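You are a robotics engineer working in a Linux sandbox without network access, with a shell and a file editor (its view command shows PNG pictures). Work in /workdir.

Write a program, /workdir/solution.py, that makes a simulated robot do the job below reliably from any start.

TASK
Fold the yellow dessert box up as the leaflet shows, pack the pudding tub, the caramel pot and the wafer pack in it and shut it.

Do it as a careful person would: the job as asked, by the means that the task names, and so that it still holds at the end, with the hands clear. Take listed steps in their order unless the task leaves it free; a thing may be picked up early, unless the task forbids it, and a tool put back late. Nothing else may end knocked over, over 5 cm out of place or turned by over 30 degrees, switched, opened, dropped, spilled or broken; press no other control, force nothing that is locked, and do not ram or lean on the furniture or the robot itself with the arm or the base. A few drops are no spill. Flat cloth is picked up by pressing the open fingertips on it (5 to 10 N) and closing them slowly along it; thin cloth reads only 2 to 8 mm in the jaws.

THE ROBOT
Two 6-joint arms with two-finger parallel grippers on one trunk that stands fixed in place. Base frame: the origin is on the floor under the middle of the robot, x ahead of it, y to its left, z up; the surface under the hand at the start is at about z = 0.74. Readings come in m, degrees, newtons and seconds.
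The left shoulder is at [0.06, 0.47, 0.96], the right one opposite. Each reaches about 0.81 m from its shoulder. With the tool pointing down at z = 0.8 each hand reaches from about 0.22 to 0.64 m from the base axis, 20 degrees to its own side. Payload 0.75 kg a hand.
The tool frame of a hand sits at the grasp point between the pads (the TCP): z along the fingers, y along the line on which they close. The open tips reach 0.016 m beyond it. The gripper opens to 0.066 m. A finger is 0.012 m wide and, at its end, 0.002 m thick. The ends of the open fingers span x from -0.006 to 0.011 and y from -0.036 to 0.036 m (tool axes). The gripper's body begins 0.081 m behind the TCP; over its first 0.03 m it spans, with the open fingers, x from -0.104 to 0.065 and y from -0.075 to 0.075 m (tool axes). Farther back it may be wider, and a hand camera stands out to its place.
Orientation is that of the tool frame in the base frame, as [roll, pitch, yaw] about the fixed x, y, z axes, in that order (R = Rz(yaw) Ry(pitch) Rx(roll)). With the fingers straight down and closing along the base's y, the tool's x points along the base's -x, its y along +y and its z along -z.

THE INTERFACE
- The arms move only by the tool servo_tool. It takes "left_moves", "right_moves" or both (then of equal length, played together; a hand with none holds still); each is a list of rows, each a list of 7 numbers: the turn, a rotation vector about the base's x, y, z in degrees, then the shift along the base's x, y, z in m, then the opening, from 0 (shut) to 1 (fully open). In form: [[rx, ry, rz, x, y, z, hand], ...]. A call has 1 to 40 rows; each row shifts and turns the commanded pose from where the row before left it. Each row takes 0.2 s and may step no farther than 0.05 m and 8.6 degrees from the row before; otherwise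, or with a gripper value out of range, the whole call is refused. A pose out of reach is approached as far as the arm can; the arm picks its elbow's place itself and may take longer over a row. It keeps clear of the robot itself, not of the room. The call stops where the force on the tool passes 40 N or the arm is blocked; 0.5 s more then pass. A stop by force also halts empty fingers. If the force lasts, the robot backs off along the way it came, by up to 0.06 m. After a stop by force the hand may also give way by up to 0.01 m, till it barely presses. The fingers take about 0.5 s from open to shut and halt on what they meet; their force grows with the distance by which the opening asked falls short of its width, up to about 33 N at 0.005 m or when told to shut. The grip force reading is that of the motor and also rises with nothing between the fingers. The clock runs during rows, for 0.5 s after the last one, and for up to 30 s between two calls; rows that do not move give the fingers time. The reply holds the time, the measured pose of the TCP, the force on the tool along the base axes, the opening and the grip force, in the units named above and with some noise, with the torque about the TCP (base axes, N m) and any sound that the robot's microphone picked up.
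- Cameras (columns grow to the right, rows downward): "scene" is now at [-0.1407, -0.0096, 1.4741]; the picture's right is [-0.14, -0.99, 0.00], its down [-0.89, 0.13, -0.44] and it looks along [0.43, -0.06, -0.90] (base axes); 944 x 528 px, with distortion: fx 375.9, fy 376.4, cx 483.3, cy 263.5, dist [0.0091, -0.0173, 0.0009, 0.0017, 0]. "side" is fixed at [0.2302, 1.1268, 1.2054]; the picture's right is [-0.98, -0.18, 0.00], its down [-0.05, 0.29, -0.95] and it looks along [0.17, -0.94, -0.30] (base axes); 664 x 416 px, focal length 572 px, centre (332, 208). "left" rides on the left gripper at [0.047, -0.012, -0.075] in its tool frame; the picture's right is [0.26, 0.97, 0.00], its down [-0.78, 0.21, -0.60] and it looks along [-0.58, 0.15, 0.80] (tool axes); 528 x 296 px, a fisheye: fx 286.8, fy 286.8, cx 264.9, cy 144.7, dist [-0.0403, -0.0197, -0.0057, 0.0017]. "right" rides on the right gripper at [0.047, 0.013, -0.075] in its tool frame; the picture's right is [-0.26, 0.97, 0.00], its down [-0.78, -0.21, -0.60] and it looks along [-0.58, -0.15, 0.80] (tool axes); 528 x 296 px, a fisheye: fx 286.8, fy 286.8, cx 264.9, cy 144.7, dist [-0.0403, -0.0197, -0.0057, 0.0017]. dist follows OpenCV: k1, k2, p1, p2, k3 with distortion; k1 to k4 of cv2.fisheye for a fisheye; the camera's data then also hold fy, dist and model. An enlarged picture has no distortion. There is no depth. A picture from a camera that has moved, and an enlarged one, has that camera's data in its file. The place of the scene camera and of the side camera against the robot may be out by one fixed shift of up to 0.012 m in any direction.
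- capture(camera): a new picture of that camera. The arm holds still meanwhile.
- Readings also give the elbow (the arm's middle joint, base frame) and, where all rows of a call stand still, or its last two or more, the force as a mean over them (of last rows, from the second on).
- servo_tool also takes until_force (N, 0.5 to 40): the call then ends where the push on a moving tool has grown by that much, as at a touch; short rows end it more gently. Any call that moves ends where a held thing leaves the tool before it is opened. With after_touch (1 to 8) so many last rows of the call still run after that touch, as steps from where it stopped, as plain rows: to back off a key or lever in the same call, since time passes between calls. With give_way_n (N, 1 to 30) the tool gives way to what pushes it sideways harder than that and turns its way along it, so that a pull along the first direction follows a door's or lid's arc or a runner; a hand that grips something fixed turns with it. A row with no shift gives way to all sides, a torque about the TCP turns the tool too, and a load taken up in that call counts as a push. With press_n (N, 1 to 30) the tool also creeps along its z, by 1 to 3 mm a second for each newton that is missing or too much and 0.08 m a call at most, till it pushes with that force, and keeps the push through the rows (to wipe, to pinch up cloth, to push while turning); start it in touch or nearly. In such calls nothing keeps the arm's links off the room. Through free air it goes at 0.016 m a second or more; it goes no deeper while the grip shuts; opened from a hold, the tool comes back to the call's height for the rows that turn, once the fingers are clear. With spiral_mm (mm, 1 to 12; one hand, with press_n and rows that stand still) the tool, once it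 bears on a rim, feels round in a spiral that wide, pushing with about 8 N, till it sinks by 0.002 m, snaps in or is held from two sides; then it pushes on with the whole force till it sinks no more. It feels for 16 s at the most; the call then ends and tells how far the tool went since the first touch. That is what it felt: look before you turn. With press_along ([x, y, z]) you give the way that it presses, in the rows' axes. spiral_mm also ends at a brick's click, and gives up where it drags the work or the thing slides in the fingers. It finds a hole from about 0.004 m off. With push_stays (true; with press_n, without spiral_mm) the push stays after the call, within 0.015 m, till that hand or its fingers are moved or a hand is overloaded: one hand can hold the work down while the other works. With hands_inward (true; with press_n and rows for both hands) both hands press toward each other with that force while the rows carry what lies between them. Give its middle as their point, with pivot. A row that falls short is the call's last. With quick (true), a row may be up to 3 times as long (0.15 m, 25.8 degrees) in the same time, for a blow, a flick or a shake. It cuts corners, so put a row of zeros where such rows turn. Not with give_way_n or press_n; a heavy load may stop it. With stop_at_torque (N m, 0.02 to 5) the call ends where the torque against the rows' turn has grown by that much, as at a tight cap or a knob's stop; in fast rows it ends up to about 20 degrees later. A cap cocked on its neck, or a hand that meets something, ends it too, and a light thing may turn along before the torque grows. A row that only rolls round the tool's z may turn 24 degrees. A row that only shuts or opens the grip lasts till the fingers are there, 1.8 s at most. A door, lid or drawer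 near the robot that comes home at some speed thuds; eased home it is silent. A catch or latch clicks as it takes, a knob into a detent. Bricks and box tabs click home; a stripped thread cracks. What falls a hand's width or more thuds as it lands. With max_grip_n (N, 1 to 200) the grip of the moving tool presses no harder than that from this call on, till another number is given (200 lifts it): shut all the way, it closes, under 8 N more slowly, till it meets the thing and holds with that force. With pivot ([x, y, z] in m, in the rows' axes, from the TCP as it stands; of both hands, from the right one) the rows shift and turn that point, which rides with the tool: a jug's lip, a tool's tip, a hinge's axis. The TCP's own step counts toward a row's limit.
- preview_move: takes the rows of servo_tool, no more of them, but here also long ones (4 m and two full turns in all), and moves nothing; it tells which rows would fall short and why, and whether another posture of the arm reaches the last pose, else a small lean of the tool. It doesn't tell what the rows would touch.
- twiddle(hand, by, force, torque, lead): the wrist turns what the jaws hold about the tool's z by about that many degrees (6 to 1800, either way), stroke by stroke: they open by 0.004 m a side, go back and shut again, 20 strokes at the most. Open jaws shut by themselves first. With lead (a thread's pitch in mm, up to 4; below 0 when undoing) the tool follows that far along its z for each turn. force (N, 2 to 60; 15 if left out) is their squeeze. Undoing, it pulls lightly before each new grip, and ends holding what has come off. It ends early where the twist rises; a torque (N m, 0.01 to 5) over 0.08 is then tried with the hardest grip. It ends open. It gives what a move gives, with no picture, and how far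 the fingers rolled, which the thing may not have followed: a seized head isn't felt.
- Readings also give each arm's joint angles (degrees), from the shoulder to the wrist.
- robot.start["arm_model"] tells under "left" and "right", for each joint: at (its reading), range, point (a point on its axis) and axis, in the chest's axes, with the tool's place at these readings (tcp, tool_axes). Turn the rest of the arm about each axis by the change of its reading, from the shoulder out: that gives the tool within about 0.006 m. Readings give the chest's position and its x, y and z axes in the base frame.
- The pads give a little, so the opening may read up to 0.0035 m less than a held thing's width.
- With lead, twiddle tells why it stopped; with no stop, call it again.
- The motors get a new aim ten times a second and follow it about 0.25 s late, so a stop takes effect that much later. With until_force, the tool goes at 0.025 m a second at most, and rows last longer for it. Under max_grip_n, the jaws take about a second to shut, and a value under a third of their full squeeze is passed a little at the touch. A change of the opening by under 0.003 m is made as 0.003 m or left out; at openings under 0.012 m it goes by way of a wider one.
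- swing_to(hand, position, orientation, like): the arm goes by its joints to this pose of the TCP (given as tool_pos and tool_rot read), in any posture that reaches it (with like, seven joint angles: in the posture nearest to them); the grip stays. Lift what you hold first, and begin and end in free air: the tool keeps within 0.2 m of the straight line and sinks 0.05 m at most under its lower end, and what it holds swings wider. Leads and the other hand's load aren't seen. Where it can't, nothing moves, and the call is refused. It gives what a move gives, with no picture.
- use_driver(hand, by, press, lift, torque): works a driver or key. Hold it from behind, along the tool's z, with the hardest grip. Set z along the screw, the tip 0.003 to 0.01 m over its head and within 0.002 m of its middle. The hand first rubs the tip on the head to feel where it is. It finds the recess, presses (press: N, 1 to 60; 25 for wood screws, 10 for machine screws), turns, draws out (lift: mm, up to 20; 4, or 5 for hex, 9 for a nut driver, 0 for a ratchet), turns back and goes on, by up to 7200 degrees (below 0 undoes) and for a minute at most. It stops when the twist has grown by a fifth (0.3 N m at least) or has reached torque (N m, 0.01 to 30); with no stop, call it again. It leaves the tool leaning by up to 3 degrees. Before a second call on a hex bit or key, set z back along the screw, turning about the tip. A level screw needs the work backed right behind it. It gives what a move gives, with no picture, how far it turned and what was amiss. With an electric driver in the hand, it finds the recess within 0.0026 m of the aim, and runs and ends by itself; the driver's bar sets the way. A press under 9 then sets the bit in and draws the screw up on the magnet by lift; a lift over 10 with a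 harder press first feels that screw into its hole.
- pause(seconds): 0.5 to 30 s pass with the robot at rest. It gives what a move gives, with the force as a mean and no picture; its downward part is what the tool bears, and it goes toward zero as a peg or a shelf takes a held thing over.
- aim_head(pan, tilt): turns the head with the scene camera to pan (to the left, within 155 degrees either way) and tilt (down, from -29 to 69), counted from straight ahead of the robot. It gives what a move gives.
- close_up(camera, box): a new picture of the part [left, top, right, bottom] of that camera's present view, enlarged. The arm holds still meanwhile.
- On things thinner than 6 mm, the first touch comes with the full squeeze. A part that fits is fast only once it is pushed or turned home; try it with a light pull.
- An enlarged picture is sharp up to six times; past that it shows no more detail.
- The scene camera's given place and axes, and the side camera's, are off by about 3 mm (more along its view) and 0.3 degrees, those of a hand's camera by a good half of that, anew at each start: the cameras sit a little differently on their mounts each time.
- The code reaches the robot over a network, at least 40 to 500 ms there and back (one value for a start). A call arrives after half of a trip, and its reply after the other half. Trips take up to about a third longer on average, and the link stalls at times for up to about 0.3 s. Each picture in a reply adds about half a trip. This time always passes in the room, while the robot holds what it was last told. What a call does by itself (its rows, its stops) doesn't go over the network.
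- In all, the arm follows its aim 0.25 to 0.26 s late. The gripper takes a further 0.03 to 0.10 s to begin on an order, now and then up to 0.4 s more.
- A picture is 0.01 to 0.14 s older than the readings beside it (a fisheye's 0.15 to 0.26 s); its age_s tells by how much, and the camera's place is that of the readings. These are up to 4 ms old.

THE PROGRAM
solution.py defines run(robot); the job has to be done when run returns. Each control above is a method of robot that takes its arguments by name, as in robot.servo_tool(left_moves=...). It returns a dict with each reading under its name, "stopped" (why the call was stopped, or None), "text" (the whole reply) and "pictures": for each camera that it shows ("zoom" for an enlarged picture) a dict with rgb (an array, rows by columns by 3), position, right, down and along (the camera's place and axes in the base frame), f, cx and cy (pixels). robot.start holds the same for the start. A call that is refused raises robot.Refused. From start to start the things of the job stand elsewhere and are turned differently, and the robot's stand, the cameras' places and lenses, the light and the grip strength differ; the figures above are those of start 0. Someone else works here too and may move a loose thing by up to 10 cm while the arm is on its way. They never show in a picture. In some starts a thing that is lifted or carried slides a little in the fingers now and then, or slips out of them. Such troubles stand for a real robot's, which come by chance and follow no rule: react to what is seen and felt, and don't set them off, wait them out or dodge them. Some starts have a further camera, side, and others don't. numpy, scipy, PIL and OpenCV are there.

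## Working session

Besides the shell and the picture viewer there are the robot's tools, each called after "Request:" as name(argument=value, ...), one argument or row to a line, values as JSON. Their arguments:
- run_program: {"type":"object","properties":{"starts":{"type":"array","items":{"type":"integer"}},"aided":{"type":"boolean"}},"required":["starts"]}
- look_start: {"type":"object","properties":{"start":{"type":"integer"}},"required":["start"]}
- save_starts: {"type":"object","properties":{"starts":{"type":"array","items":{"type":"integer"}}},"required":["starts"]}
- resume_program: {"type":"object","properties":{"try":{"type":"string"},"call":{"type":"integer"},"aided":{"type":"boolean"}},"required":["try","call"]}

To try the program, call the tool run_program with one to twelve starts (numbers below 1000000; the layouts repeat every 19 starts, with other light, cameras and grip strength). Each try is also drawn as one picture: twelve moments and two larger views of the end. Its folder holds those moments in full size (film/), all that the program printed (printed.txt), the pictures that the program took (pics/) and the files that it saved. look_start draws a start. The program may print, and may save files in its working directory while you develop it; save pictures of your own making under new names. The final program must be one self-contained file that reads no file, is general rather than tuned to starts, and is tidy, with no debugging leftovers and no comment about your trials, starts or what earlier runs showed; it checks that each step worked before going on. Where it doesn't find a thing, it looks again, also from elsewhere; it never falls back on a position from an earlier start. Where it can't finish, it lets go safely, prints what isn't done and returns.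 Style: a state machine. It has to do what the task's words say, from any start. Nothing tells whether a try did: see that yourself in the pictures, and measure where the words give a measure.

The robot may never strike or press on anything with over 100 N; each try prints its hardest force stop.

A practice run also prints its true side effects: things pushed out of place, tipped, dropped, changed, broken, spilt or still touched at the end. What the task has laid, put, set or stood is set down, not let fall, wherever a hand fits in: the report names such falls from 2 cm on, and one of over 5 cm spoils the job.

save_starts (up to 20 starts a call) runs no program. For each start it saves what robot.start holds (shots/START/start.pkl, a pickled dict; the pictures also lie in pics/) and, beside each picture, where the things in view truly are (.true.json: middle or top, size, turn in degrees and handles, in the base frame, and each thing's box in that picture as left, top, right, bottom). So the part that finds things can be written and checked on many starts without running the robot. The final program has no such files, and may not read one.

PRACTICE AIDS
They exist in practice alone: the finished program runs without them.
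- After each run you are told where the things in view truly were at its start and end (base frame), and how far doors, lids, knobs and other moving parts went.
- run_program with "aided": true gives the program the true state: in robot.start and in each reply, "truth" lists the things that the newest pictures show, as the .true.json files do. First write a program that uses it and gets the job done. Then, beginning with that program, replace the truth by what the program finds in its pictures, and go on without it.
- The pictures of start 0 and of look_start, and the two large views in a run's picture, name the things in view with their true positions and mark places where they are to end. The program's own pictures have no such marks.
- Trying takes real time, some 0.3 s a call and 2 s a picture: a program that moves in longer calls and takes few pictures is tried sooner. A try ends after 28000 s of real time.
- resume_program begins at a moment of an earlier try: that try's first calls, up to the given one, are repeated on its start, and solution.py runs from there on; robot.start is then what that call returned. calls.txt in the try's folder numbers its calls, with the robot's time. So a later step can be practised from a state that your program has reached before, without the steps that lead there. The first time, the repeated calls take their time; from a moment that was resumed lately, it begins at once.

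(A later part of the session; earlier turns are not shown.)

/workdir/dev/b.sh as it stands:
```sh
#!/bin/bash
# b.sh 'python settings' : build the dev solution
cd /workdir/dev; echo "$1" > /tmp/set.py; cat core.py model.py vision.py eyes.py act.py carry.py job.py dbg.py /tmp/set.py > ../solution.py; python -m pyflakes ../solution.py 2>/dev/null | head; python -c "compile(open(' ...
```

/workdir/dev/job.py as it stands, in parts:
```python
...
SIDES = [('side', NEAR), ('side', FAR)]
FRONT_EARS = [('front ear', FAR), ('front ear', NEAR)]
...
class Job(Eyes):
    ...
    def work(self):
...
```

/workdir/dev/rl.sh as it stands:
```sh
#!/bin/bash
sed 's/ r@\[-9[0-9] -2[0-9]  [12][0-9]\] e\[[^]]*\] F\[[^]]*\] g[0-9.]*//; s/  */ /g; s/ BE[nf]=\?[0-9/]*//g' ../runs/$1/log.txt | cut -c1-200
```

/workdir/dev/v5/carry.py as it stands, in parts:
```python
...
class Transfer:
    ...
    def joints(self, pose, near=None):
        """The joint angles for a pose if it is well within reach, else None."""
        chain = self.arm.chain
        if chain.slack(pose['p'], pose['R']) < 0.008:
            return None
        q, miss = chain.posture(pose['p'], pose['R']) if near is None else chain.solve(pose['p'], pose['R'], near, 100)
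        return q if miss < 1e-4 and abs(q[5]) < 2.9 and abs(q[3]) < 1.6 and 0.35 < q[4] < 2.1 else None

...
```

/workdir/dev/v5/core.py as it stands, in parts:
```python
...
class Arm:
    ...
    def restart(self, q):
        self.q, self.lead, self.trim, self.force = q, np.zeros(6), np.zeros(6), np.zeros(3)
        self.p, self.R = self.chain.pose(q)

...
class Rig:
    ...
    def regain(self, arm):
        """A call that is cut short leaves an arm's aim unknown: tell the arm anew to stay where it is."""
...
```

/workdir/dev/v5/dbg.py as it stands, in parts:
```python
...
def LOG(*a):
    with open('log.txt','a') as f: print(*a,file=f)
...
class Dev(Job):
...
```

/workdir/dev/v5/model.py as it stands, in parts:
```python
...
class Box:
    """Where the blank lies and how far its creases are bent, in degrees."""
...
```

```bash
cd /workdir/dev; sed -n 150,260p act.py; sed -n 60,330p job.py
```

```text
    box.bends[ear] = 68 + 5 * squeeze


def grip_side(rig, arm, s, lean=23):
    """Take a side by its faces, which stands it upright."""
    box, v = rig.box, 22 * arm.side
    R = leaning(box.along(-arm.side, 0), box.along(0, arm.side), lean)
    rig.go(arm, at(box.at(s * 97, v + 3 * arm.side, 65), R, gap=0.05))
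    rig.move(arm, at(box.at(s * 95, v, 20), R, step=0.015), at(box.at(s * 91.5, v, 20), R, gap=0, rows=4), wait=2)
    box.bends['side', s] = 90


def raise_front(rig):
    """Tilt the blank by its near side, hook the front edge, and swing the front wall up."""
    box, holder = rig.box, rig.right
    grip_side(rig, holder, NEAR)
    held = holder.p
    rig.move(holder, dict(p=held + box.along(0.003, 0, 0.04), step=0.008, force=box.along(0, 0.7)))
    hook = Hook(rig, rig.left, 'front', box.on('inner', 0, 168) + 0.0192 * Z, tilt=20, lean=0)
    hook.catch(1.9, 0.002)
    rig.move(holder, dict(p=held, step=0.008, force=box.along(0, 1.5)), dict(force=box.along(0, 1, -15)))
    hook.swing(100, 6)
    hook.leave(0.03)
    box.bends['front'] = 50


def roll_front(rig):
    """Stand the front wall up, roll the inner wall over the ears and pinch it against them."""
    box, arm = rig.box, rig.left
    grip_side(rig, rig.right, NEAR)
    rig.move(rig.right, dict(force=box.along(0, 1, -15)))

    def finger(v, height, gap, fv=0, fz=0, lean=0, up=0, side=-1, **more):
        R = leaning(box.along(0, 1), box.along(0, 1), lean)
        local = tip(side, gap / 1000) - np.array([0, 0.4 * up + 2 * (up > 0), up]) / 1000
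        return at(box.at(28, v, height), R, local, gap=gap / 1000, force=box.along(0, fv, fz), **more)

    angles = np.radians([20, 35, 50, 65, 80, 95])
    over = [finger(62 - 40 * s + 3 * c, 50 + 40 * c + 3 * s, gap, -2.3 * c * c, -2.8 * s, 14, rows=2)
            for c, s, gap in zip(np.cos(angles), np.sin(angles), (66, 66, 66, 62, 56, 51))]
    down = finger(25, 36, 46, 0, -2.5, 13, rows=2), finger(31, 24, 39, 0, -2, 10, rows=2), finger(39, 19, 29, 0, -1, 6, rows=2)
    if box.bends['rim'] + box.bends['inner'] < 65:
        _, v, height = box.measure(box.on('inner', 0, 168))
        rig.go(arm, finger(v + 30, height, 0, lean=28, up=12), height=0.13)
        way = []
        for angle in np.linspace(np.degrees(np.arctan2(height, v - 66.6)), 90, 9):
            c, s, push = np.cos(np.radians(angle)), np.sin(np.radians(angle)), np.interp(angle, [30, 70], [1.5, 0])
            way.append(finger(66.6 + 101 * c + 1.5 * s, 101 * s, np.interp(angle, [45, 90], [0, 60]),
                              -push * c - 0.5 * s, 0.5 * c - push * s, np.interp(angle, [50, 90], [28, 12]), 12, rows=1 if way else 6))
        rig.move(arm, *way)
        rig.move(arm, *over[:3])
        rig.move(arm, *over[3:])
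        rig.move(arm, *down, finger(39, 3.5, 30, 0, -8, rows=5), wait=2)
        rig.move(arm, finger(39, 5, 30, rows=2), finger(54, 5, 14, rows=4), dict(rows=2), dict(finger(58.5, 8, 9, rows=2), gap=0))
    else:  # creased already: the rim stands higher, so the finger keeps to the inner wall's face, where it cannot jam
        rig.go(arm, finger(122, 60, 66, lean=42, side=1), height=0.13)
        way = (112, 26, 66, 0), (92, 28, 66, -1.5), (78, 36, 66, -2.8), (68, 39, 66, -3.2)
        rig.move(arm, *[finger(*point, lean=42, side=1) for point in way], step=0.008, wait=3)
        rig.move(arm, finger(68, 39, 52, -3.2, lean=30, side=1, rows=4), finger(68, 38, 45, -3, lean=16, side=1, rows=5), wait=1)
        rig.move(arm, *down, wait=2)
        rig.move(arm, finger(54, 15, 14, rows=4), dict(rows=2), dict(finger(58.5, 13, 9, rows=2), gap=0))
    rig.move(arm, dict(rows=2), wait=5)
    box.bends.update({'front': 90, 'rim': 80, 'inner': 100, **{(part, s): 90 for part in ('side', 'front ear') for s in (NEAR, FAR)}})
    if 0.006 < rig.gap(arm) < 0.013:
        rig.move(arm, dict(rows=2), max_grip_n=6)
        seat_pinched_wall(rig)
    rig.move(arm, finger(38, 16, 60, rows=5), finger(38, 30, 60))


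def seat_pinched_wall(rig):
    """While the left hand pinches the front wall, press its rim down with the right hand till the tabs click."""
    arm = rig.right
    let_go(rig, arm)
    pinched = rig.box.measure(rig.pose(rig.left)[0])[1]
    box = Box(*rig.box.at(0, pinched - 63.3)[:2], rig.box.yaw)
    R = leaning(box.along(1, 0.8), box.along(-1, -0.9), 33)
    rig.move(arm, at(box.at(-104, 10, 80), R, gap=0), at(box.at(-88, 62, 70), R), at(box.at(-72, 62, 64), R), step=0.015)
    rig.settle(arm, within=0.0015)
    rig.move(arm, at(box.at(-72, 62, 52), R, step=0.008))
    for force in 14, 20, 26:
        if rig.heard.count('click') < 2:
            rig.move(arm, dict(force=-force * Z), wait=2)
    rig.move(arm, dict(force=0 * Z, rows=3), at(box.at(-80, 55, 80), R))


def press_rim(rig, lean, force):
    """Press on the top of the front wall with both fingertips of the left hand."""
    box, arm = rig.box, rig.left
    R = leaning(box.along(-1, 0), box.along(0, 1), lean)
    corner = tip() - 0.004 * np.sign(R[2, 0]) * X
    rig.go(arm, at(box.at(0, 62, 70), R, corner, gap=0.06))
    rig.settle(arm, within=0.0015)
    rig.move(arm, at(box.at(0, 62, 51), R, corner, step=0.008), dict(force=-force * Z), wait=2)


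def on_front_wall(box, u=-15, height=22, **more):
    """The waypoint with the fingers on both faces of the front wall."""
    return at(box.at(u, 63.3, height), leaning(box.along(0, 1), box.along(-1, 0), 20), **more)


def grip_front_wall(rig):
    rig.go(rig.left, on_front_wall(rig.box, -28, 65, gap=0.04))
    rig.move(rig.left, on_front_wall(rig.box, step=0.015), dict(gap=0, rows=3), wait=3)
    if not 0.005 < rig.gap(rig.left) < 0.016:
        raise Setback('the fingers missed the front wall')


def slide_tray(rig, goal):
    """Slide the box over the board by its front wall."""
    grip_front_wall(rig)
    rig.move(rig.left, on_front_wall(goal, step=0.011), wait=2)
            let_go(self, self.left, self.right)
        park(self, self.left, self.right)

    def review(self):
        """Take the hands away and see how things stand."""
        self.withdraw()
        if self.board:
            self.look_at_box()
            if self.state in ('survey', 'clear_space', 'pack', *self.NEED_ROOM):
                self.look_at_goods()

    def slack_creases(self, creases, least):
        """Those of the creases that are bent by less than they should be."""
        return [crease for crease in creases if self.box.bends[crease] < least]

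    def middle(self, y):
        """The x of the board's middle line at a y."""
        return self.board.foot[0] - np.tan(np.radians(self.board.yaw)) * (y - self.board.foot[1])

    def overhanging(self):
        """The side that can be reached from below when it sticks out over the board's edge."""
        return NEAR if self.middle(-0.075) > 0.426 else FAR

    def is_at(self, goal, dx, dy, turned=5):
        return abs(self.box.x - goal.x) < dx and abs(self.box.y - goal.y) < dy and abs(self.box.yaw - goal.yaw) < turned

    def station(self, x, y):
        """The box at a working place, but farther off if the board is, and then farther left to stay in the left hand's reach."""
        farther = max(self.middle(y) - 0.465, 0)
        return Box(x + farther, y + 0.9 * farther, 0, self.box.bends)

    def edge_station(self):
        """The blank with one side out over the board's edge."""
        middle = self.middle(-0.075)
        x = np.clip(0.405, middle - 0.058, middle - 0.04) if self.overhanging() == NEAR else np.clip(0.445, middle + 0.042, middle + 0.05)
        return Box(x, -0.075 - 1.2 * max(x - 0.405, 0), self.board.yaw, self.box.bends)

    def front_station(self):
        """The blank at the place where the left hand reaches all of its front."""
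        return self.station(0.4, -0.022)

    def back_station(self):
        """The box at the place where the right hand reaches all of its lid."""
        return Box(max(0.41, self.middle(-0.07) - 0.08), -0.067, 1, self.box.bends)

    def packing_station(self):
        """The tray at the place where the left hand reaches all of its inside."""
        return self.station(0.39, -0.005)

    def room(self):
        """The y up to which the folding takes room."""
        return self.front_station().y + 0.21

    def in_the_way(self):
        return [name for name, place in self.goods.items()
                if GOODS[name].surface(place)[:, 1].min() < self.room() and not self.is_in_tray(place)]

    def overhangs(self, roughly=False):
        """Whether the blank is at the board's edge; the more tries that has taken, the less exact it has to be."""
        ease = max(self.tries['slide the blank over the edge'] / 3, 1) + roughly
        far_enough = abs(self.on_board(self.box.at(0, 0))[0]) > (0.031 if roughly else 0.034)
        return far_enough and self.is_at(self.edge_station(), 0.007 * ease, 0.014 * ease, 3 * ease)

    def is_rolled(self):
        return self.box.bends['front'] > 76 and self.box.bends['rim'] + self.box.bends['inner'] > 150

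    def is_in_tray(self, place):
        return self.box.bends['rim'] > 45 and (np.abs(self.box.measure(place.foot)[:2]) < (90, 66)).all()

    def is_packed(self, name):
        place = self.goods[name]
        extent = np.abs(self.box.measure(GOODS[name].surface(place))[:, :2]).max(0)
        off = np.linalg.norm(self.box.measure(place.foot)[:2] - SLOTS[name].middle)
        return not place.lying and (extent < (84, 52)).all() and off < 12

    def is_tucked(self):
        """Only a flap that is behind the front wall holds the lid this low."""
        return self.box.bends['back'] > 78 and self.box.bends['back'] + self.box.bends['lid'] > 160

    def set_aside(self, names):
        """Set one of these things aside, or else one that stands close to them. If there is no way to, they are looked for anew."""
        distance = {name: np.linalg.norm(place.foot - self.goods[names[0]].foot) for name, place in self.goods.items()}
        close = [name for name in sorted(distance, key=distance.get) if name not in names and distance[name] < 0.12]
        if not any(Transfer(self, name).set_aside() for name in names + close):
            del self.goods[names[0]]
            raise Setback(f'there is no way to take the {names[0]}')

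    def slide_blank(self, goal):
        """Slide the blank by its base, or turn it by its lid if it is mainly askew."""
        if self.is_at(goal, 0.02, 0.025, 90) and abs(self.box.yaw - goal.yaw) > 3:
            drag(self, Box(self.box.x, self.box.y, goal.yaw, self.box.bends), -190)
        else:
            drag(self, goal, -10)

    # The states, in their order.

    def survey(self):
        if self.board:
            return 'clear_space'
        self.attempt('find the box')
        self.search_blank()
        self.calibrate()
        self.look_at_board()

    def clear_space(self):
        """The three things must not stand where the blank is slid and folded."""
        if not self.in_the_way():
            return self.interrupted or 'overhang'
        self.attempt('clear space', 12)
        self.set_aside(sorted(self.in_the_way(), key=lambda name: -self.goods[name].foot[1]))

    def overhang(self):
        """Flat card cannot be taken off the board, so one side is slid out over the board's edge."""
        if self.overhangs():
            return 'calibrate_again'
        self.attempt('slide the blank over the edge', 9)
        self.slide_blank(self.edge_station())

    def calibrate_again(self):
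        """The blank now lies where the hands will work, which is where their errors matter."""
        if self.loose:
            return 'prime_side'
        self.attempt('calibrate', 3)
        self.calibrate()
        self.look_at_board()
        self.loose = list(SIDES)

    def prime_side(self):
        s = -self.overhanging()
        if self.box.bends['side', s] > 5:
            return 'fold_sides'
        if not self.overhangs(roughly=True):
            return 'overhang'
        prime_side(self, s, 38 + 5 * self.attempt('bend a side up'))

    def fold_sides(self):
        self.loose = SIDES + FRONT_EARS + BACK_EARS
        sides = self.slack_creases(SIDES, 66)
        if not sides:
            return 'fold_back_ears'
        s = self.overhanging() if len(sides) > 1 else sides[0][1]
        if s == self.overhanging() and self.box.bends['side', s] < 5 and not self.overhangs(roughly=True):
            return 'overhang'
        more = 3 * self.attempt(f'fold side {s}')
        hold(self, self.left, -20, 40, 28)
        fold_side(self, s, (10 if s == NEAR else 15) + more)

    def fold_back_ears(self):
        if not (ears := self.slack_creases(BACK_EARS, 64)):
            return 'bring_front_near'
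        self.attempt('fold the back ears')
        hold(self, self.left, -20, 40, 28)
        for ear in ears:
            fold_ear(self, self.right, ear, 15, 3)

    def bring_front_near(self):
        goal, ease = self.front_station(), max(self.tries['slide the blank to the left'] / 3, 1)
        if self.is_at(goal, 0.008 * ease, 0.01 * ease, 5 * ease):
            return 'fold_front_ears'
        self.attempt('slide the blank to the left', 6)
        self.slide_blank(goal)

    def fold_front_ears(self):
        if not (ears := self.slack_creases(FRONT_EARS, 64)):
            return 'stand_far_side'
        squeeze = 2 + self.attempt('fold the front ears')
        hold(self, self.right, 0, -38, 26, towards=(0, -1))
        for ear in ears:
            fold_ear(self, self.left, ear, 22 if ear[1] == FAR else 15, squeeze)

    def stand_far_side(self):
        """A side that leans out would let its ear jam the inner wall."""
        if self.box.bends['side', FAR] > 72 or self.tries['stand the far side up']:
            return 'raise_front_wall'
        self.attempt('stand the far side up')
        hold(self, self.right, 0, -38, 26, towards=(0, -1))
        grip_side(self, self.left, FAR, 25)

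    def raise_front_wall(self):
        self.loose = SIDES + FRONT_EARS + BACK_EARS + ['front', 'rim', 'inner']
        if self.box.bends['front'] > 28:
            return 'roll_front_wall'
        self.attempt('raise the front wall')
        raise_front(self)

    def roll_front_wall(self):
        """A wall that stands rolled is pinched once more unless both tabs have been heard to click."""
        if self.is_rolled() and (self.heard.count('click') > 1 or self.tries['pinch the wall again']):
            return 'seat_tabs'
        if self.left.chain.slack(**at(self.box.at(28, 54), leaning(Y))) < 0.008 and self.tries['slide the blank within reach'] < 4:
            self.attempt('slide the blank within reach')
            return drag(self, self.front_station(), -10)
        if self.is_rolled():
            self.attempt('pinch the wall again')
        else:
            self.attempt('roll the inner wall', 6)
            self.heard = ''
        roll_front(self)

    def seat_tabs(self):
        """The rim is pressed level, and once more and harder unless both tabs have been heard to click."""
        if not self.is_rolled():
            return 'roll_front_wall'
        if self.tries['seat the tabs'] >= (1 if self.heard.count('click') > 1 else 2):
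            self.box.bends.update({'front': 90, 'rim': 85, 'inner': 95, **dict.fromkeys(SIDES + FRONT_EARS, 90)})
            self.loose = BACK_EARS + ['back', 'lid']
            return 'bring_back_near'
        press_rim(self, 20, 15 + 6 * self.attempt('seat the tabs'))

    def bring_back_near(self):
        if self.is_at(self.back_station(), 0.012, 0.015, 4):
            return 'fold_wings' if self.box.bends['back'] + max(self.box.bends['lid'], 0) > 18 else 'square_back_ears'
        self.attempt('slide the tray to the right', 12)
        slide_tray(self, self.back_station())

    def square_back_ears(self):
        """An ear that stands out over the back wall would jam it."""
        ears = self.slack_creases(BACK_EARS, 87)
        if not ears or self.tries['square the back ears'] > self.tries['raise the back wall']:
            return 'raise_back_wall'
        self.attempt('square the back ears', 5)
        press_rim(self, 35, 15)
        for ear in ears:
            fold_ear(self, self.right, ear, 15, 4)

    def raise_back_wall(self):
        if self.box.bends['back'] > 18:
            return 'bring_back_near'
        if self.slack_creases(BACK_EARS, 87) and self.tries['square the back ears'] <= self.tries['raise the back wall']:
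            return 'square_back_ears'
        self.attempt('raise the back wall')
        raise_back(self)

    def fold_wings(self):
        self.loose = ['back', 'lid', 'flap', *WINGS]
        if not (wings := self.slack_creases(WINGS, 80)):
            return 'fold_flap'
        if not self.is_at(self.back_station(), 0.015, 0.025):
            return 'bring_back_near'
        s = wings[0][1]
        tried = self.attempt(f'fold wing {s}', 7)
        hold(self, self.left, 0, -12, 22, towards=(0, 1), force=22, gap=0.06)
        if self.box.bends['wing', s] < 40:
            turn_wing(self, s)
        else:
            pinch_wing(self, s, 2 + 3 * min(tried, 3))

    def fold_flap(self):
        if self.box.bends['flap'] > 46:
            return 'bring_tray_near'
        fold_flap(self, 112 + 5 * self.attempt('fold the flap'))

    def bring_tray_near(self):
        if self.is_at(self.packing_station(), 0.01, 0.01, 6):
            return 'pack'
        self.attempt('slide the tray to the left', 9)
        slide_tray(self, self.packing_station())

    def pack(self):
        if not self.is_at(self.packing_station(), 0.018, 0.018, 8):
            return 'bring_tray_near'
        for name in SLOTS:
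            if name not in self.goods:
                raise Setback(f'the {name} is nowhere to be seen')
            if not self.is_packed(name):
                self.attempt(f'pack the {name}', 6)
                if not Transfer(self, name).pack():
                    self.set_aside([name])
                return None
        return 'shut_lid'
```

```bash
cd /workdir/dev; cat dbg.py; ls ../runs | tail -30
```

```text
import pickle, os, time, sys
np.set_printoptions(precision=1, suppress=True, linewidth=200)
DRY=bool(os.environ.get('DRYRUN')); WATCH=(); STOP=None; RESUME=None; CAM='scene'; AID=False; FRESH=True; MAXTRY=99; CHUNK=99; CALLS=(); SIDE=None; CROP={'roll_front_wall':(-100,100,15,130),'raise_back_wall':(-130,130,-285,-40)}
SH={'right side':'Sn','left side':'Sf','right front ear':'FEn','left front ear':'FEf','right back ear':'BEn','left back ear':'BEf','front wall':'F','wall top':'T','inner wall':'I','back wall':'B','lid':'L','lid flap':'Fl','right lid wing':'Wn','left lid wing':'Wf'}
PN={'Sn':('side',-1),'Sf':('side',1),'FEn':('front ear',-1),'FEf':('front ear',1),'BEn':('back ear',-1),'BEf':('back ear',1),'F':'front','T':'rim','I':'inner','B':'back','L':'lid','Fl':'flap','Wn':('wing',-1),'Wf':('wing',1)}
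NP={v:k for k,v in PN.items()}
def truth(r): return {t['name'].replace('yellow dessert box ',''):t for t in r.get('truth',[])}
def LOG(*a):
    with open('log.txt','a') as f: print(*a,file=f)
def packview(v): return dict(v.__dict__,rgb=cv2.imencode('.png',np.uint8(v.rgb))[1])
def _grid(x,y,z,h=0.006):
    g=np.stack(np.meshgrid(*[np.linspace(a,b,int((b-a)/h)+2) for a,b in(x,y,z)],indexing='ij'),-1); m=np.ones(g.shape[:3],bool); m[1:-1,1:-1,1:-1]=0; return g[m]
BODY=np.vstack([_grid(*b) for b in(((-.03,.035),(-.075,.075),(-.102,-.081)),((-.03,.03),(-.03,.03),(-.24,-.1)),((-.104,-.03),(-.024,.024),(-.15,-.095)),((.035,.065),(-.03,.03),(-.1,-.066)))])
def fingers(gap,d0=0):
    P=[]
    for d in np.arange(d0,0.097,0.005):
        w=0.0055+min(d*.34,.0215)-.007*(d>.072); t=0.002+min(d*.37,.019)
        for x in np.linspace(-w,w,5):
            for y in(0,t/2,t): P+=[(0.0025+x,s*(gap/2+y),0.016-d) for s in(1,-1)]
    return np.array(P)
def cloud(arm,q,gap,d0=0):
    p,R,pts,_=arm.chain.links(q); fa=[]
    for a,b in((pts[2],pts[4]),):
        d=unit(b-a); e=unit(np.cross(d,Z)); f=np.cross(d,e)
        fa+=[a+(b-a)*t+0.032*(np.cos(k)*e+np.sin(k)*f) for t in np.linspace(0,1.08,30) for k in np.arange(12)*np.pi/6]
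    return np.vstack([BODY@R.T+p,fa]),fingers(gap,d0)@R.T+p
_PC={}; SIGNS=np.array(list(itertools.product((-1,1),repeat=6))); PHMAX=float(os.environ.get("PH",30))
def boxcloud(box):
    out=[];nm=[]
    for k,(_,_,_,poly) in PANELS.items():
        if k not in _PC:
            poly=np.array(poly,np.float32); g=_grid(*zip(poly.min(0),poly.max(0)),(0,0.1),4); g=g[g[:,2]==0]; _PC[k]=np.array([p for p in g if cv2.pointPolygonTest(poly,(float(p[0]),float(p[1])),True)>=-.5])/1000
        R,t=box.place(k); out.append(_PC[k]@R.T+t); nm+=[k]*len(_PC[k])
    return np.vstack(out),nm

_aims=Arm.aims
def _aims2(a,states): a.path=states; return _aims(a,states)
Arm.aims=_aims2; Arm.path=None
class Dev(Job):
    side_ok=True
    def __init__(s,robot):
        s.robot=robot; RESUME or super().__init__(robot); s.n=0; s.T={}; s.seen={}; s.worst={}; s.last=None; s.inwatch=False; s.t0=time.time(); s.T.update(truth(robot.start)); s.bias=np.zeros(2)
        if RESUME:
            ds=[]
            for run,n in RESUME:
                with open(f'/workdir/runs/{run}/snap.pkl','rb') as f:
                    while (d:=pickle.load(f))['n']!=n: pass
                ds.append(d)
            if DRY: d=next(d for d,(run,n) in zip(ds,RESUME) if run.endswith('start'+sys.argv[1]))
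            else: d=min(ds,key=lambda d:np.abs(np.subtract(d['reading']['left_joint angles']+d['reading']['right_joint angles']+[d['reading']['time']],robot.start['left_joint angles']+robot.start['right_joint angles']+[robot.start['time']])).sum())
            d['tries']=collections.Counter() if FRESH else d['tries']
            def obj(c,d): o=c.__new__(c); o.__dict__.update(d); return o
            s.__dict__.update(d); s.box=Box(**d['box']); s.calibration=obj(Calibration,d['calibration']); s.scene=obj(View,d['scene'])
            s.board=Place(*d['board']); s.goods={k:Place(*v) for k,v in d['goods'].items()}
            for h in('left','right'): a=obj(Arm,d[h]); a.chain=obj(Chain,a.chain); a.nominal=obj(Chain,a.nominal); setattr(s,h,a)
            s.pics={k:dict(v,rgb=np.zeros((296,528,3))) for k,v in d['pics'].items()}; robot.start['pictures']=dict(robot.start.get('pictures') or {},**s.pics); s.t0=time.time()
        else: s.pics={k:dict(v,rgb=None) for k,v in robot.start['pictures'].items() if k!='scene'}
    def snap(s):
        if not s.board: return
        d={k:v for k,v in s.__dict__.items() if k not in('robot','last')}; d['reading']={k:v for k,v in s.reading.items() if k!='pictures'}
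        d.update(box=s.box.__dict__,calibration=s.calibration.__dict__,scene=dict(s.scene.__dict__,rgb=None),board=tuple(s.board),goods={k:tuple(v) for k,v in s.goods.items()})
        for a in s.left,s.right: d[a.name]=dict(a.__dict__,path=None,chain=a.chain.__dict__,nominal=a.nominal.__dict__)
        with open('snap.pkl','ab') as f: pickle.dump(d,f)
    def call(s,tool,**k):
        s.n+=1; r=super().call(tool,**k)
        if r.get('pictures') and 'truth' in r: s.seen=truth(r); s.T.update(s.seen)
        if s.state in CALLS and tool=='servo_tool':
            for a in s.left,s.right:
                if a.name+'_moves' in k:
                    q=s.joints(a)-a.offset; qt=a.nominal.solve(*a.told,q)[0]
                    LOG(f'     c{s.n}',a.name[0],len(k[a.name+'_moves']),np.degrees(q).round().astype(int),'told-q',np.degrees(qt-q),'F',np.round(r[a.name+'_contact_force']).astype(int),[l[:200] for l in r['text'].split('\n') if not re.match(r'(left_|right_|time|chest|head)',l)][:3])
        for h in re.findall(r'heard: (.*)',r['text']): LOG('   ~',s.n,h[:100])
        if r['stopped'] or 'out of reach' in r['text']:
            LOG('   !',s.n,(r['stopped'] or [l for l in r['text'].split('\n') if 'out of reach' in l][0][:300]).split(';')[0].split('(the read')[0].replace('the force on the tool passed its limit at','').replace('stopped in ',''),*[s.err(a) for a in(s.left,s.right) if not a.parked and 'left the' not in str(r['stopped'])])
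            if 'left the' not in str(r['stopped']):
                for l in r['text'].split('\n'):
                    if re.search('back|touch|block',l): LOG('    ',l[:330])
        return r
    def truebox(s):
        b=s.seen.get('yellow dessert box')
        return b and Box(*b['centre'][:2],b['yaw']%360-180,{k:np.nan for k in HINGES}|{PN[SH[k]]:t['now'] for k,t in s.seen.items() if k in SH and 'now' in t})
    def withdraw(s):
        super().withdraw(); s.snap()
    def step(s):
        if s.state==STOP: s.state='done'; return
        st=s.state; super().step()
        if DRY:
            w=[f'{a}:{k}={v[0]*1000:.0f}{v[1]}' for (a,k),v in s.worst.items() if v[0]<(0.008 if k in('hand','deck','reach') else 0.004)]
            if w: print('HIT',st,' '.join(w))
            s.worst={}
    def attempt(s,what,limit=4):
        k=super().attempt(what,min(limit,MAXTRY+2*what.startswith(('slide','fold wing','clear')))); k and LOG('>',what,k); return k
    def close_up(s,*a,**k): s.last=super().close_up(*a,**k); return s.last
    def look_at_box(s):
        if DRY: return
        guess=s.box; n=s.n; t=time.process_time()
        try: super().look_at_box()
        finally:
            b=s.box; tb=s.truebox(); f=lambda k:f'{NP[k]}={b.bends[k]:.0f}'+(f'/{tb.bends[k]:.0f}' if tb and abs(tb.bends[k]-b.bends[k])>3 else '')
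            LOG(f'[{n}] {s.state} {b.x:.3f} {b.y:.3f} {b.yaw:.1f}',f'd{np.array([b.x-tb.x,b.y-tb.y])*1000-s.bias}' if tb and np.abs(np.array([b.x-tb.x,b.y-tb.y])*1000-s.bias).max()>2 else '',*map(f,s.loose),*[f'({NP[k]}{v:.0f})' for k,v in tb.bends.items() if k not in s.loose and abs(v-b.bends[k])>13] if tb else '')
            with open('looks.pkl','ab') as f: pickle.dump(('box',n,s.state,packview(s.last),guess.__dict__,list(s.loose),tb and tb.__dict__,s.bias,s.seen),f)
    def tell(s,k,p):
        t=s.seen.get(k); return f'{k[:3]}({p.foot[0]:.3f},{p.foot[1]:.3f}{",L" if p.lying else ""}) s{p.score:.2f}'+(f' d{(p.foot[:2]-t["centre"][:2])*1000-s.bias}' if t else '')
    def look_at_goods(s):
        if DRY:
            if not s.goods: s.goods={k:Place(np.r_[t['centre'][:2],t['foot_top_z'][0]],90 if t['tilt']>45 else t['yaw'],t['tilt']>45,1) for k,t in s.T.items() if k in GOODS}
            return
        old={k:p.foot for k,p in s.goods.items()}; super().look_at_goods()
        new=[s.tell(k,p) for k,p in s.goods.items() if k not in old or np.linalg.norm(p.foot-old[k])>0.002 or s.state=='pack']+[k+' MISSING' for k in GOODS if k not in s.goods]
        if new:
            LOG('    ',*new)
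            with open('looks.pkl','ab') as f: pickle.dump(('goods',s.n,s.state,packview(s.last),s.box.__dict__,tuple(s.board),s.table_end,s.bias,s.seen),f)
    def find_again(s,view,name,*a):
        if DRY: return s.goods[name]
        p=super().find_again(view,name,*a)
        if view.fisheye:
            LOG('     hand:',p and f'{s.tell(name,p)} moved{(p.foot-s.goods[name].foot)[:2]*1000}')
            with open('looks.pkl','ab') as f: pickle.dump(('hand',s.n,name,packview(view),tuple(s.goods[name]),s.bias,s.seen),f)
        return p
    def search_blank(s):
        if not DRY: return super().search_blank()
        b=s.T['yellow dessert box']; s.box=Box(*b['centre'][:2],b['yaw']%360-180); s.scene=View(s.robot.start['pictures']['scene'])
    def calibrate(s):
        if DRY: return
        super().calibrate(); b=s.T.get('yellow dessert box'); c=s.calibration
        if b: s.bias=(np.array([s.box.x,s.box.y])-b['centre'][:2])*1000
        LOG('   cal bias',s.bias)
    def look_at_board(s):
        if DRY: t=s.T['white prep board']; s.board=Place(np.r_[t['centre'][:2],TABLE_TOP],t['yaw']+90,False,1); s.table_end=0.57; return
        super().look_at_board(); t=s.seen.get('white prep board'); LOG(f'   board {s.board.foot[:2]*1000} {s.board.yaw:.1f} s{s.board.score:.2f} end {s.table_end:.3f}',(s.board.foot[:2]-t['centre'][:2])*1000-s.bias if t else '')
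    def err(s,a):
        p,R=s.pose(a); r=s.reading
        return f"{a.name[0]}@{s.box.measure(a.p+a.R@tip()).round().astype(int)} e{np.round((p-a.p)*1000).astype(int)} F{np.round(r[a.name+'_contact_force']).astype(int)} g{1000*s.gap(a):.1f}"
    def play(s,aims,wait=0,**o):
        n=max(map(len,aims.values()))
        if s.state in WATCH and not o.get('quick') and n>CHUNK and not DRY:
            for i in range(0,n,CHUNK):
                for a in aims: a.q,a.p,a.R,a.force,a.gap=a.path[min(i+CHUNK,len(a.path))-1] if a.path and len(aims[a])>1 else (a.q,a.p,a.R,a.force,a.gap)
                s.play({a:v[i:i+CHUNK] or v[-1:] for a,v in aims.items()},wait if i+CHUNK>=n else 0,**o)
            return
        super().play(aims,wait,**o)
        if DRY:
            for a in aims:
                if len(aims[a])>1: s.check(a)
        elif s.state in WATCH and not o.get('quick') and max(map(len,aims.values()))>1:
            c=CROP.get(s.state); Eyes.close_up(s,np.array([s.box.at(u,v,h) for u in c[:2] for v in c[2:] for h in(0,70)]) if c else s.box.corners()); tb=s.truebox()
            if SIDE and s.side_ok:
                try: s.robot.close_up(camera='side',box=SIDE); s.n+=1
                except s.robot.Refused: s.side_ok=False; s.n+=1
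            LOG(f'   .{s.n}',*[s.err(a) for a in(s.left,s.right) if not a.parked],f'box {tb.x:.3f} {tb.y:.3f} {tb.yaw:.0f}' if tb else '',*[f'{NP[k]}{v:.0f}' for k,v in tb.bends.items() if k in s.loose and v==v] if tb else '')
    def check(s,arm):
        o=s.left if arm is s.right else s.right; O=cKDTree(np.vstack(cloud(o,o.q,o.gap))); BC=None
        if s.box: bc,nm=boxcloud(s.box); BC=cKDTree(bc)
        else: return
        G={k:cKDTree(GOODS[k].surface(p)) for k,p in s.goods.items() if not(arm.load or s.state in('pack','clear_space'))}
        for q,p,R,f,g in arm.path:
            body,fi=cloud(arm,q,g,0.06); al=np.vstack([body,fingers(g)@R.T+p]); d,i=BC.query(np.vstack([body,fi]),distance_upper_bound=0.02); j=d.argmin()
            vals={'hand':O.query(al,distance_upper_bound=0.02)[0].min(),'board':body[:,2].min()-BOARD_TOP-0.01,'deck':np.maximum(al[:,0]-0.19,al[:,2]-0.833).min(),
                  'reach':arm.chain.slack(p,R)+0.003,'lim':np.degrees(np.minimum(q-arm.chain.limits[:,0],arm.chain.limits[:,1]-q)[[0,1,3,4,5]].min())/1000,'wrist':np.degrees(q[4])/1000-0.015}
            _,_,pts,ax=arm.chain.links(q); J=np.vstack([cross(ax,p-pts).T,ax.T]); A=np.linalg.inv(J.T)[:3]*(FRICTION*STIFFNESS)
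            ph=np.linalg.norm(SIGNS@A.T+f,axis=1).max(); vals['FORCE']=(PHMAX-ph)/1000+0.004
            if os.environ.get('TRACE')==s.state: print(s.n,arm.name[0],np.degrees(q).round(),'slack %.0f ph %.0f'%(1000*arm.chain.slack(p,R),ph),s.box.measure(p).round())
            for k,t in G.items(): vals[k[:3]]=t.query(al,distance_upper_bound=0.02)[0].min()-0.004
            if d[j]<1: vals[NP.get(nm[i[j]],'base')]=d[j]
            for k,v in vals.items():
                key=(arm.name[0],k); s.worst[key]=min(s.worst.get(key,(1,)),(v,'@%d,%d,%d'%tuple(s.box.measure(p))))
if DRY: lid_is_flush=lambda *a:True; Eyes.close_up=lambda *a,**k:None; Transfer.holds=lambda s:True; Rig.gap=lambda s,a:max(a.gap,0.009)
def run(robot):
    j=Dev(robot); j.work(); LOG('END',j.state,j.n,round(time.time()-j.t0)); print(j.state,j.n,{k:v for k,v in j.tries.items() if v>1})
091_start178
091_start180
091_start187
091_start188
092_start175
092_start189
092_start190
092_start191
092_start192
092_start193
092_start194
092_start195
092_start196
092_start197
092_start198
092_start199
093_start190
093_start192
093_start193
094_start192
095_start192
096_start192
097_start192
098_start192
099_start192
100_start192
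101_start192
102_start192
103_start192
104_start192
```

```bash
cd /workdir/dev; sed -n 255,300p ../runs/092_start192/calls.txt | cut -c1-150; grep -n "def drag" -A22 act.py
```

```text
255 581.6 s servo_tool
256 585.5 s servo_tool
257 587.3 s servo_tool
258 590.6 s servo_tool
259 594.7 s servo_tool
260 596.9 s servo_tool
261 599.0 s servo_tool
262 602.5 s servo_tool
263 605.5 s servo_tool
264 607.8 s servo_tool
265 609.9 s servo_tool
266 612.5 s servo_tool
267 616.2 s servo_tool
268 616.5 s close_up
269 620.3 s close_up
270 626.7 s servo_tool
271 629.8 s servo_tool
272 631.5 s servo_tool
273 634.9 s servo_tool
274 638.4 s servo_tool
275 640.5 s servo_tool
276 642.6 s servo_tool
277 646.2 s servo_tool
278 649.1 s servo_tool
279 651.4 s servo_tool
280 652.7 s servo_tool
281 655.6 s servo_tool
282 663.6 s servo_tool
283 665.3 s servo_tool
284 666.4 s servo_tool
285 667.5 s servo_tool
286 668.8 s servo_tool
287 670.7 s servo_tool
288 672.5 s servo_tool
289 674.2 s servo_tool
290 675.9 s servo_tool
291 678.1 s servo_tool
292 680.6 s servo_tool
293 684.3 s servo_tool
294 684.6 s close_up
295 691.3 s servo_tool
296 692.4 s servo_tool
297 693.5 s servo_tool
298 694.7 s servo_tool
299 697.2 s servo_tool
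300 699.1 s servo_tool
49:def drag(rig, goal, v):
50-    """Slide the box over the board under the two right fingertips."""
51-    arm = rig.right
52-    hold(rig, arm, 0, v, 15, towards=(0, -1), force=6, gap=0.06)
53-    T = turn(Z, goal.yaw - rig.box.yaw)
54-    p = goal.at(0, 0) + T @ (arm.p - rig.box.at(0, 0))
55-    rig.move(arm, dict(force=2 * unit(p - arm.p) - 6 * Z), dict(p=p, R=T @ arm.R, step=0.011), wait=2)
56-    rig.box = goal
57-
58-
59-class Hook:
60-    """The outer finger of an open hand, as a hook under a cut edge that turns about a crease."""
61-
62-    def __init__(self, rig, arm, crease, edge, tilt=12, lean=10):
63-        self.rig, self.arm, self.edge = rig, arm, edge
64-        point, axis = rig.box.on('base', *PANELS[crease][1]), unit(rig.box.along(*HINGES[crease][1]))
65-        self.pivot = point + axis * ((edge - point) @ axis)
66-        spoke = edge - self.pivot
67-        self.out, self.length = unit(spoke * [1, 1, 0]), np.linalg.norm(spoke)
68-        self.start = np.degrees(np.arcsin(spoke[2] / self.length))
69-        across = axis * np.sign(axis @ (arm.chain.points[0] - edge))
70-        tilt = min(tilt, np.interp(edge[0], [0.24, 0.26, 0.28, 0.3], [5, 12, 17, 35]))  # the robot's own deck is close
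71-        R = reaching(arm, edge - 0.025 * self.out,
```

```bash
cd /workdir/dev; cat > /tmp/r269.py <<'E'
RESUME=[('093_start192',289)]; WATCH=(); STOP='bring_back_near'
def run(robot):
    j=Dev(robot); j.reading=robot.start; j.state='roll_front_wall'; j.heard=''
    j.box=Box(0.400,-0.061,-7.5,{**j.box.bends,'front':45,'rim':0,'inner':0,**dict.fromkeys(SIDES+FRONT_EARS,75)}); j.reviewed=False
    j.tries['roll the inner wall']=1
    for a in j.left,j.right: j.regain(a); a.restart(j.joints(a)); a.parked=True
    j.work(); LOG('END',j.state,j.n); print(j.state,j.n,dict(j.tries))
E
./b.sh "$(cat /tmp/r269.py)"; sed -n 1,58p job.py; sed -n 330,400p job.py
```

```text
# ---- Job ----

class GiveUp(Exception):
    """A step has failed too often."""


SIDES = [('side', NEAR), ('side', FAR)]
FRONT_EARS = [('front ear', FAR), ('front ear', NEAR)]
BACK_EARS = [('back ear', FAR), ('back ear', NEAR)]
WINGS = [('wing', NEAR), ('wing', FAR)]


class Job(Eyes):
    """The state machine. A state judges by the last look whether its step is done, and then returns the next state.
    Otherwise it acts and returns nothing: the hands let go, the robot looks, and the same state judges again."""

    NEED_ROOM = 'overhang', 'bring_front_near', 'fold_front_ears', 'raise_front_wall', 'bring_tray_near'

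    def __init__(self, robot):
        super().__init__(robot)
        self.state, self.interrupted = 'survey', None
        self.tries, self.reviewed = collections.Counter(), False

    def work(self):
        try:
            while self.state != 'done':
                self.step()
            print('The box is folded, packed and shut.')
        except GiveUp as reason:
            print(f'Not done: {self.state.replace("_", " ")} and all that follows ({reason}).')
            with contextlib.suppress(Setback):
                self.withdraw()

    def step(self):
        """Run the present state once. After a setback, or a picture that makes no sense, it is run again on a new look."""
        try:
            if not self.reviewed:
                self.review()
            if self.state in self.NEED_ROOM and self.in_the_way():
                self.state, self.interrupted = 'clear_space', self.state
            self.reviewed = False
            following = getattr(self, self.state)()
            if following:
                self.state, self.reviewed = following, True
        except (Setback, ValueError, IndexError, cv2.error) as setback:
            print(f'{self.state}: {setback}')
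            self.attempt('recover', 25)

    def attempt(self, what, limit=4):
        """Count a try at something, and tell how many went before it."""
        self.tries[what] += 1
        if self.tries[what] > limit:
            raise GiveUp(f'{limit} tries to {what} were not enough')
        return self.tries[what] - 1

    def withdraw(self):

    def shut_lid(self):
        self.loose = ['back', 'lid', 'flap']
        if self.is_tucked():
            return 'press_lid_home'
        if not self.is_at(self.packing_station(), 0.02, 0.02, 8) and self.box.bends['back'] + self.box.bends['lid'] < 100:
            self.attempt('slide the tray back')
            return slide_tray(self, self.packing_station())
        self.attempt('shut the lid')
        press_rim(self, 35, 10)
        raise_lid(self)
        self.move(self.left, dict(force=0 * Z, rows=2), dict(p=self.left.p + 0.04 * Y + 0.025 * Z))
        park(self, self.left)
        self.look_at_box()
        if self.box.bends['back'] < 80 or (self.pose(self.right)[0] - self.right.p)[2] > 0.012:
            raise Setback('the fingers did not get astride of the lid')
        tuck_flap(self)
        press_lid(self, 15)

    def press_lid_home(self):
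        if not self.is_tucked():
            return 'shut_lid'
        if lid_is_flush(self.close_up(self.box.corners()), self.box):
            return 'done'
        press_lid(self, min(15 + 3 * self.attempt('press the lid home', 8), 24))


def run(robot):
    Job(robot).work()
```

Request:
resume_program(
  try="092_start192",
  call=267,
  aided=true,
)

```text
start 192: the program ran to its end; ended at 712 s after 39 calls; force stops 0; side effects: none; picture: runs/105_start192/film.png
truly, at the start (base frame, m): yellow dessert box middle [0.442, -0.164, 0.757], turned 180.0 degrees; pudding tub middle [0.337, 0.179, 0.772], turned -54.0 degrees; yellow dessert box inside top [0.442, -0.165, 0.759], turned 180.0 degrees; caramel pot middle [0.503, 0.067, 0.772], turned -61.0 degrees; wafer pack middle [0.466, 0.203, 0.772], turned 122.0 degrees; yellow dessert box right front ear middle [0.327, -0.071, 0.757], turned to -0.0 degrees (shut 90.0, open 0.0); yellow dessert box right side middle [0.327, -0.163, 0.757], turned to 0.0 degrees (shut 90.0, open 0.0); yellow dessert box front wall middle [0.442, -0.073, 0.757], turned to -0.0 degrees (shut 90.0, open 0.0); yellow dessert box wall top middle [0.442, -0.045, 0.757], turned to -0.0 degrees (shut 90.0, open 0.0); yellow dessert box inner wall middle [0.443, -0.019, 0.757], turned to 0.0 degrees (shut 90.0, open 0.0); white prep board middle [0.442, -0.165, 0.748], turned -90.0 degrees; yellow dessert box right back ear middle [0.327, -0.254, 0.757], turned to 0.0 degrees (shut 90.0, open 0.0); yellow dessert box back wall middle [0.442, -0.254, 0.757], turned to -0.0 degrees (shut 90.0, open 0.0); yellow dessert box left front ear middle [0.558, -0.071, 0.757], turned to -0.0 degrees (shut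 90.0, open 0.0); yellow dessert box left side middle [0.558, -0.164, 0.757], turned to 0.0 degrees (shut 90.0, open 0.0); yellow dessert box right lid wing middle [0.337, -0.343, 0.757], turned to 0.0 degrees (shut 90.0, open 0.0)
truly, at the end (base frame, m): yellow dessert box middle [0.4, -0.018, 0.758], turned 178.0 degrees; pudding tub middle [0.334, 0.295, 0.756], turned -55.0 degrees; yellow dessert box inside top [0.4, -0.02, 0.759], turned 178.0 degrees; caramel pot middle [0.565, 0.295, 0.756], turned -62.0 degrees; wafer pack middle [0.466, 0.294, 0.756], turned 122.0 degrees; yellow dessert box lid flap middle [0.391, -0.276, 0.758], turned to 0.1 degrees (shut 90.0, open 0.0); yellow dessert box right lid wing middle [0.289, -0.194, 0.758], turned to 0.2 degrees (shut 90.0, open 0.0); yellow dessert box lid middle [0.394, -0.195, 0.757], turned to 0.2 degrees (shut 90.0, open 0.0); yellow dessert box left lid wing middle [0.498, -0.201, 0.761], turned to 10.6 degrees (shut 90.0, open 0.0); white prep board middle [0.442, -0.165, 0.748], turned -90.0 degrees; yellow dessert box back wall middle [0.397, -0.109, 0.758], turned to -0.2 degrees (shut 90.0, open 0.0); yellow dessert box right back ear middle [0.333, -0.083, 0.782], turned to 82.5 degrees (shut 90.0, open 0.0); yellow dessert box left back ear middle [0.464, -0.091, 0.782], turned to 74.6 degrees (shut 90.0, open 0.0); yellow dessert box wall top middle [0.402, 0.045, 0.806], turned to 80.0 degrees (shut 90.0, open 0.0); yellow dessert box right front ear middle [0.34, 0.047, 0.782], turned to 89.6 degrees (shut 90.0, open 0.0); yellow dessert box front wall middle [0.402, 0.048, 0.782], turned to 89.5 degrees (shut 90.0, open 0.0)
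truly, parts that move: yellow dessert box right front ear turns from 90 (shut) to 0 (open) degrees: -0 at the start, -0 to 91.3 on the way, 89.6 at the end; yellow dessert box right side turns from 90 (shut) to 0 (open) degrees: 0 at the start, 0 to 90.5 on the way, 89.4 at the end; yellow dessert box front wall turns from 90 (shut) to 0 (open) degrees: -0 at the start, -0 to 90.7 on the way, 89.5 at the end; yellow dessert box wall top turns from 90 (shut) to 0 (open) degrees: -0 at the start, -2.2 to 96.5 on the way, 80 at the end; yellow dessert box inner wall turns from 90 (shut) to 0 (open) degrees: 0 at the start, -2.4 to 109.3 on the way, 99 at the end; yellow dessert box right back ear turns from 90 (shut) to 0 (open) degrees: 0 at the start, 0 to 82.5 on the way, 82.5 at the end; yellow dessert box back wall turns from 90 (shut) to 0 (open) degrees: -0 at the start, -0.6 to 0.6 on the way, -0.2 at the end; yellow dessert box left front ear turns from 90 (shut) to 0 (open) degrees: -0 at the start, -0 to 104.9 on the way, 89.6 at the end
The box is folded, packed and shut.
done 328 {'roll the inner wall': 2, 'slide the blank within reach': 1, 'seat the tabs': 1}
```

```bash
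cd /workdir/dev; ./rl.sh 105_start192
```

```text
[291] roll_front_wall 0.400 -0.061 -7.5 Sn=78 Sf=72 FEf=67 FEn=77 F=42 T=8/1 I=3
[298] roll_front_wall 0.400 -0.021 -3.4 Sn=78 Sf=70 FEf=69 FEn=77 F=43 T=5/1 I=3
> roll the inner wall 1
 ~ 315 click, click
[319] roll_front_wall 0.399 -0.020 -2.7 Sn=87 Sf=91 FEf=90 FEn=90 F=88 T=80 I=110
[327] seat_tabs 0.397 -0.016 -2.2 Sn=88 Sf=89 FEf=90 FEn=90 F=90 T=80 I=111
END done 328
```

```bash
cd /workdir/dev; cat > /tmp/r293.py <<'E'
RESUME=[('093_start192',289)]; WATCH=(); STOP='bring_back_near'
def run(robot):
    j=Dev(robot); j.reading=robot.start; j.state='roll_front_wall'; j.heard=''
    j.box=Box(0.399,-0.048,-7,j.box.bends); j.reviewed=False
    j.tries['roll the inner wall']=2
    for a in j.left,j.right: j.regain(a); a.restart(j.joints(a)); a.parked=True
    j.work(); LOG('END',j.state,j.n); print(j.state,j.n,dict(j.tries))
E
./b.sh "$(cat /tmp/r293.py)"
```

```text
(no output)
```

Request:
resume_program(
  try="092_start192",
  call=294,
  aided=true,
)

```text
start 192: the program ran to its end; ended at 787 s after 44 calls; force stops 0; side effects: none; picture: runs/106_start192/film.png
truly, at the start (base frame, m): yellow dessert box middle [0.442, -0.164, 0.757], turned 180.0 degrees; pudding tub middle [0.337, 0.179, 0.772], turned -54.0 degrees; yellow dessert box inside top [0.442, -0.165, 0.759], turned 180.0 degrees; caramel pot middle [0.503, 0.067, 0.772], turned -61.0 degrees; wafer pack middle [0.466, 0.203, 0.772], turned 122.0 degrees; yellow dessert box right front ear middle [0.327, -0.071, 0.757], turned to -0.0 degrees (shut 90.0, open 0.0); yellow dessert box right side middle [0.327, -0.163, 0.757], turned to 0.0 degrees (shut 90.0, open 0.0); yellow dessert box front wall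 middle [0.442, -0.073, 0.757], turned to -0.0 degrees (shut 90.0, open 0.0); yellow dessert box wall top middle [0.442, -0.045, 0.757], turned to -0.0 degrees (shut 90.0, open 0.0); yellow dessert box inner wall middle [0.443, -0.019, 0.757], turned to 0.0 degrees (shut 90.0, open 0.0); white prep board middle [0.442, -0.165, 0.748], turned -90.0 degrees; yellow dessert box right back ear middle [0.327, -0.254, 0.757], turned to 0.0 degrees (shut 90.0, open 0.0); yellow dessert box back wall middle [0.442, -0.254, 0.757], turned to -0.0 degrees (shut 90.0, open 0.0); yellow dessert box left front ear middle [0.558, -0.071, 0.757], turned to -0.0 degrees (shut 90.0, open 0.0); yellow dessert box left side middle [0.558, -0.164, 0.757], turned to 0.0 degrees (shut 90.0, open 0.0); yellow dessert box right lid wing middle [0.337, -0.343, 0.757], turned to 0.0 degrees (shut 90.0, open 0.0)
truly, at the end (base frame, m): yellow dessert box middle [0.409, -0.021, 0.758], turned 176.0 degrees; pudding tub middle [0.334, 0.295, 0.756], turned -55.0 degrees; yellow dessert box inside top [0.409, -0.023, 0.759], turned 176.0 degrees; caramel pot middle [0.565, 0.295, 0.756], turned -62.0 degrees; wafer pack middle [0.466, 0.294, 0.756], turned 122.0 degrees; yellow dessert box lid flap middle [0.391, -0.278, 0.758], turned to 0.2 degrees (shut 90.0, open 0.0); yellow dessert box right lid wing middle [0.292, -0.193, 0.758], turned to 0.2 degrees (shut 90.0, open 0.0); yellow dessert box lid middle [0.397, -0.197, 0.757], turned to 0.2 degrees (shut 90.0, open 0.0); yellow dessert box left lid wing middle [0.501, -0.207, 0.761], turned to 10.6 degrees (shut 90.0, open 0.0); white prep board middle [0.442, -0.165, 0.748], turned -90.0 degrees; yellow dessert box back wall middle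 [0.402, -0.112, 0.758], turned to -0.3 degrees (shut 90.0, open 0.0); yellow dessert box right back ear middle [0.338, -0.088, 0.782], turned to 73.0 degrees (shut 90.0, open 0.0); yellow dessert box left back ear middle [0.47, -0.096, 0.782], turned to 74.5 degrees (shut 90.0, open 0.0); yellow dessert box right front ear middle [0.351, 0.046, 0.782], turned to 89.6 degrees (shut 90.0, open 0.0); yellow dessert box wall top middle [0.413, 0.042, 0.806], turned to 81.2 degrees (shut 90.0, open 0.0); yellow dessert box front wall middle [0.413, 0.045, 0.782], turned to 89.5 degrees (shut 90.0, open 0.0)
truly, parts that move: yellow dessert box right front ear turns from 90 (shut) to 0 (open) degrees: -0 at the start, -0 to 90 on the way, 89.6 at the end; yellow dessert box right side turns from 90 (shut) to 0 (open) degrees: 0 at the start, 0 to 90.4 on the way, 88.9 at the end; yellow dessert box front wall turns from 90 (shut) to 0 (open) degrees: -0 at the start, -0 to 90.5 on the way, 89.5 at the end; yellow dessert box wall top turns from 90 (shut) to 0 (open) degrees: -0 at the start, -0 to 81.2 on the way, 81.2 at the end; yellow dessert box inner wall turns from 90 (shut) to 0 (open) degrees: 0 at the start, 0 to 108.6 on the way, 97.8 at the end; yellow dessert box right back ear turns from 90 (shut) to 0 (open) degrees: 0 at the start, 0 to 73 on the way, 73 at the end; yellow dessert box back wall turns from 90 (shut) to 0 (open) degrees: -0 at the start, -0.7 to 0.6 on the way, -0.3 at the end; yellow dessert box left front ear turns from 90 (shut) to 0 (open) degrees: -0 at the start, -0 to 94.7 on the way, 89.6 at the end
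The box is folded, packed and shut.
done 333 {'roll the inner wall': 3, 'slide the blank within reach': 1, 'seat the tabs': 1}
```

```bash
cd /workdir/dev; ./rl.sh 106_start192; ls ../runs/106_start192/pics/*zoom.png
```

```text
[291] roll_front_wall 0.399 -0.048 -7.0 Sn=87 Sf=89 FEf=90 FEn=90 F=90 T=73 I=121
[297] roll_front_wall 0.402 -0.022 -4.7 Sn=82 Sf=84 FEf=90 FEn=89/82 F=50 T=50 I=66/61
> roll the inner wall 2
 ! 305 row 9 (left hand): the held thing left the tool
 ! 309 row 6 (left hand): the held thing left the tool
 ~ 320 click, click
[324] roll_front_wall 0.408 -0.023 -4.9 Sn=87 Sf=90 FEf=82 FEn=90 F=90 T=82 I=111
[332] seat_tabs 0.407 -0.020 -4.4 Sn=87 Sf=90 FEf=80 FEn=90 F=88 T=105/81 I=90
END done 333
../runs/106_start192/pics/343_zoom.png
../runs/106_start192/pics/346_zoom.png
../runs/106_start192/pics/352_zoom.png
../runs/106_start192/pics/381_zoom.png
../runs/106_start192/pics/389_zoom.png
```

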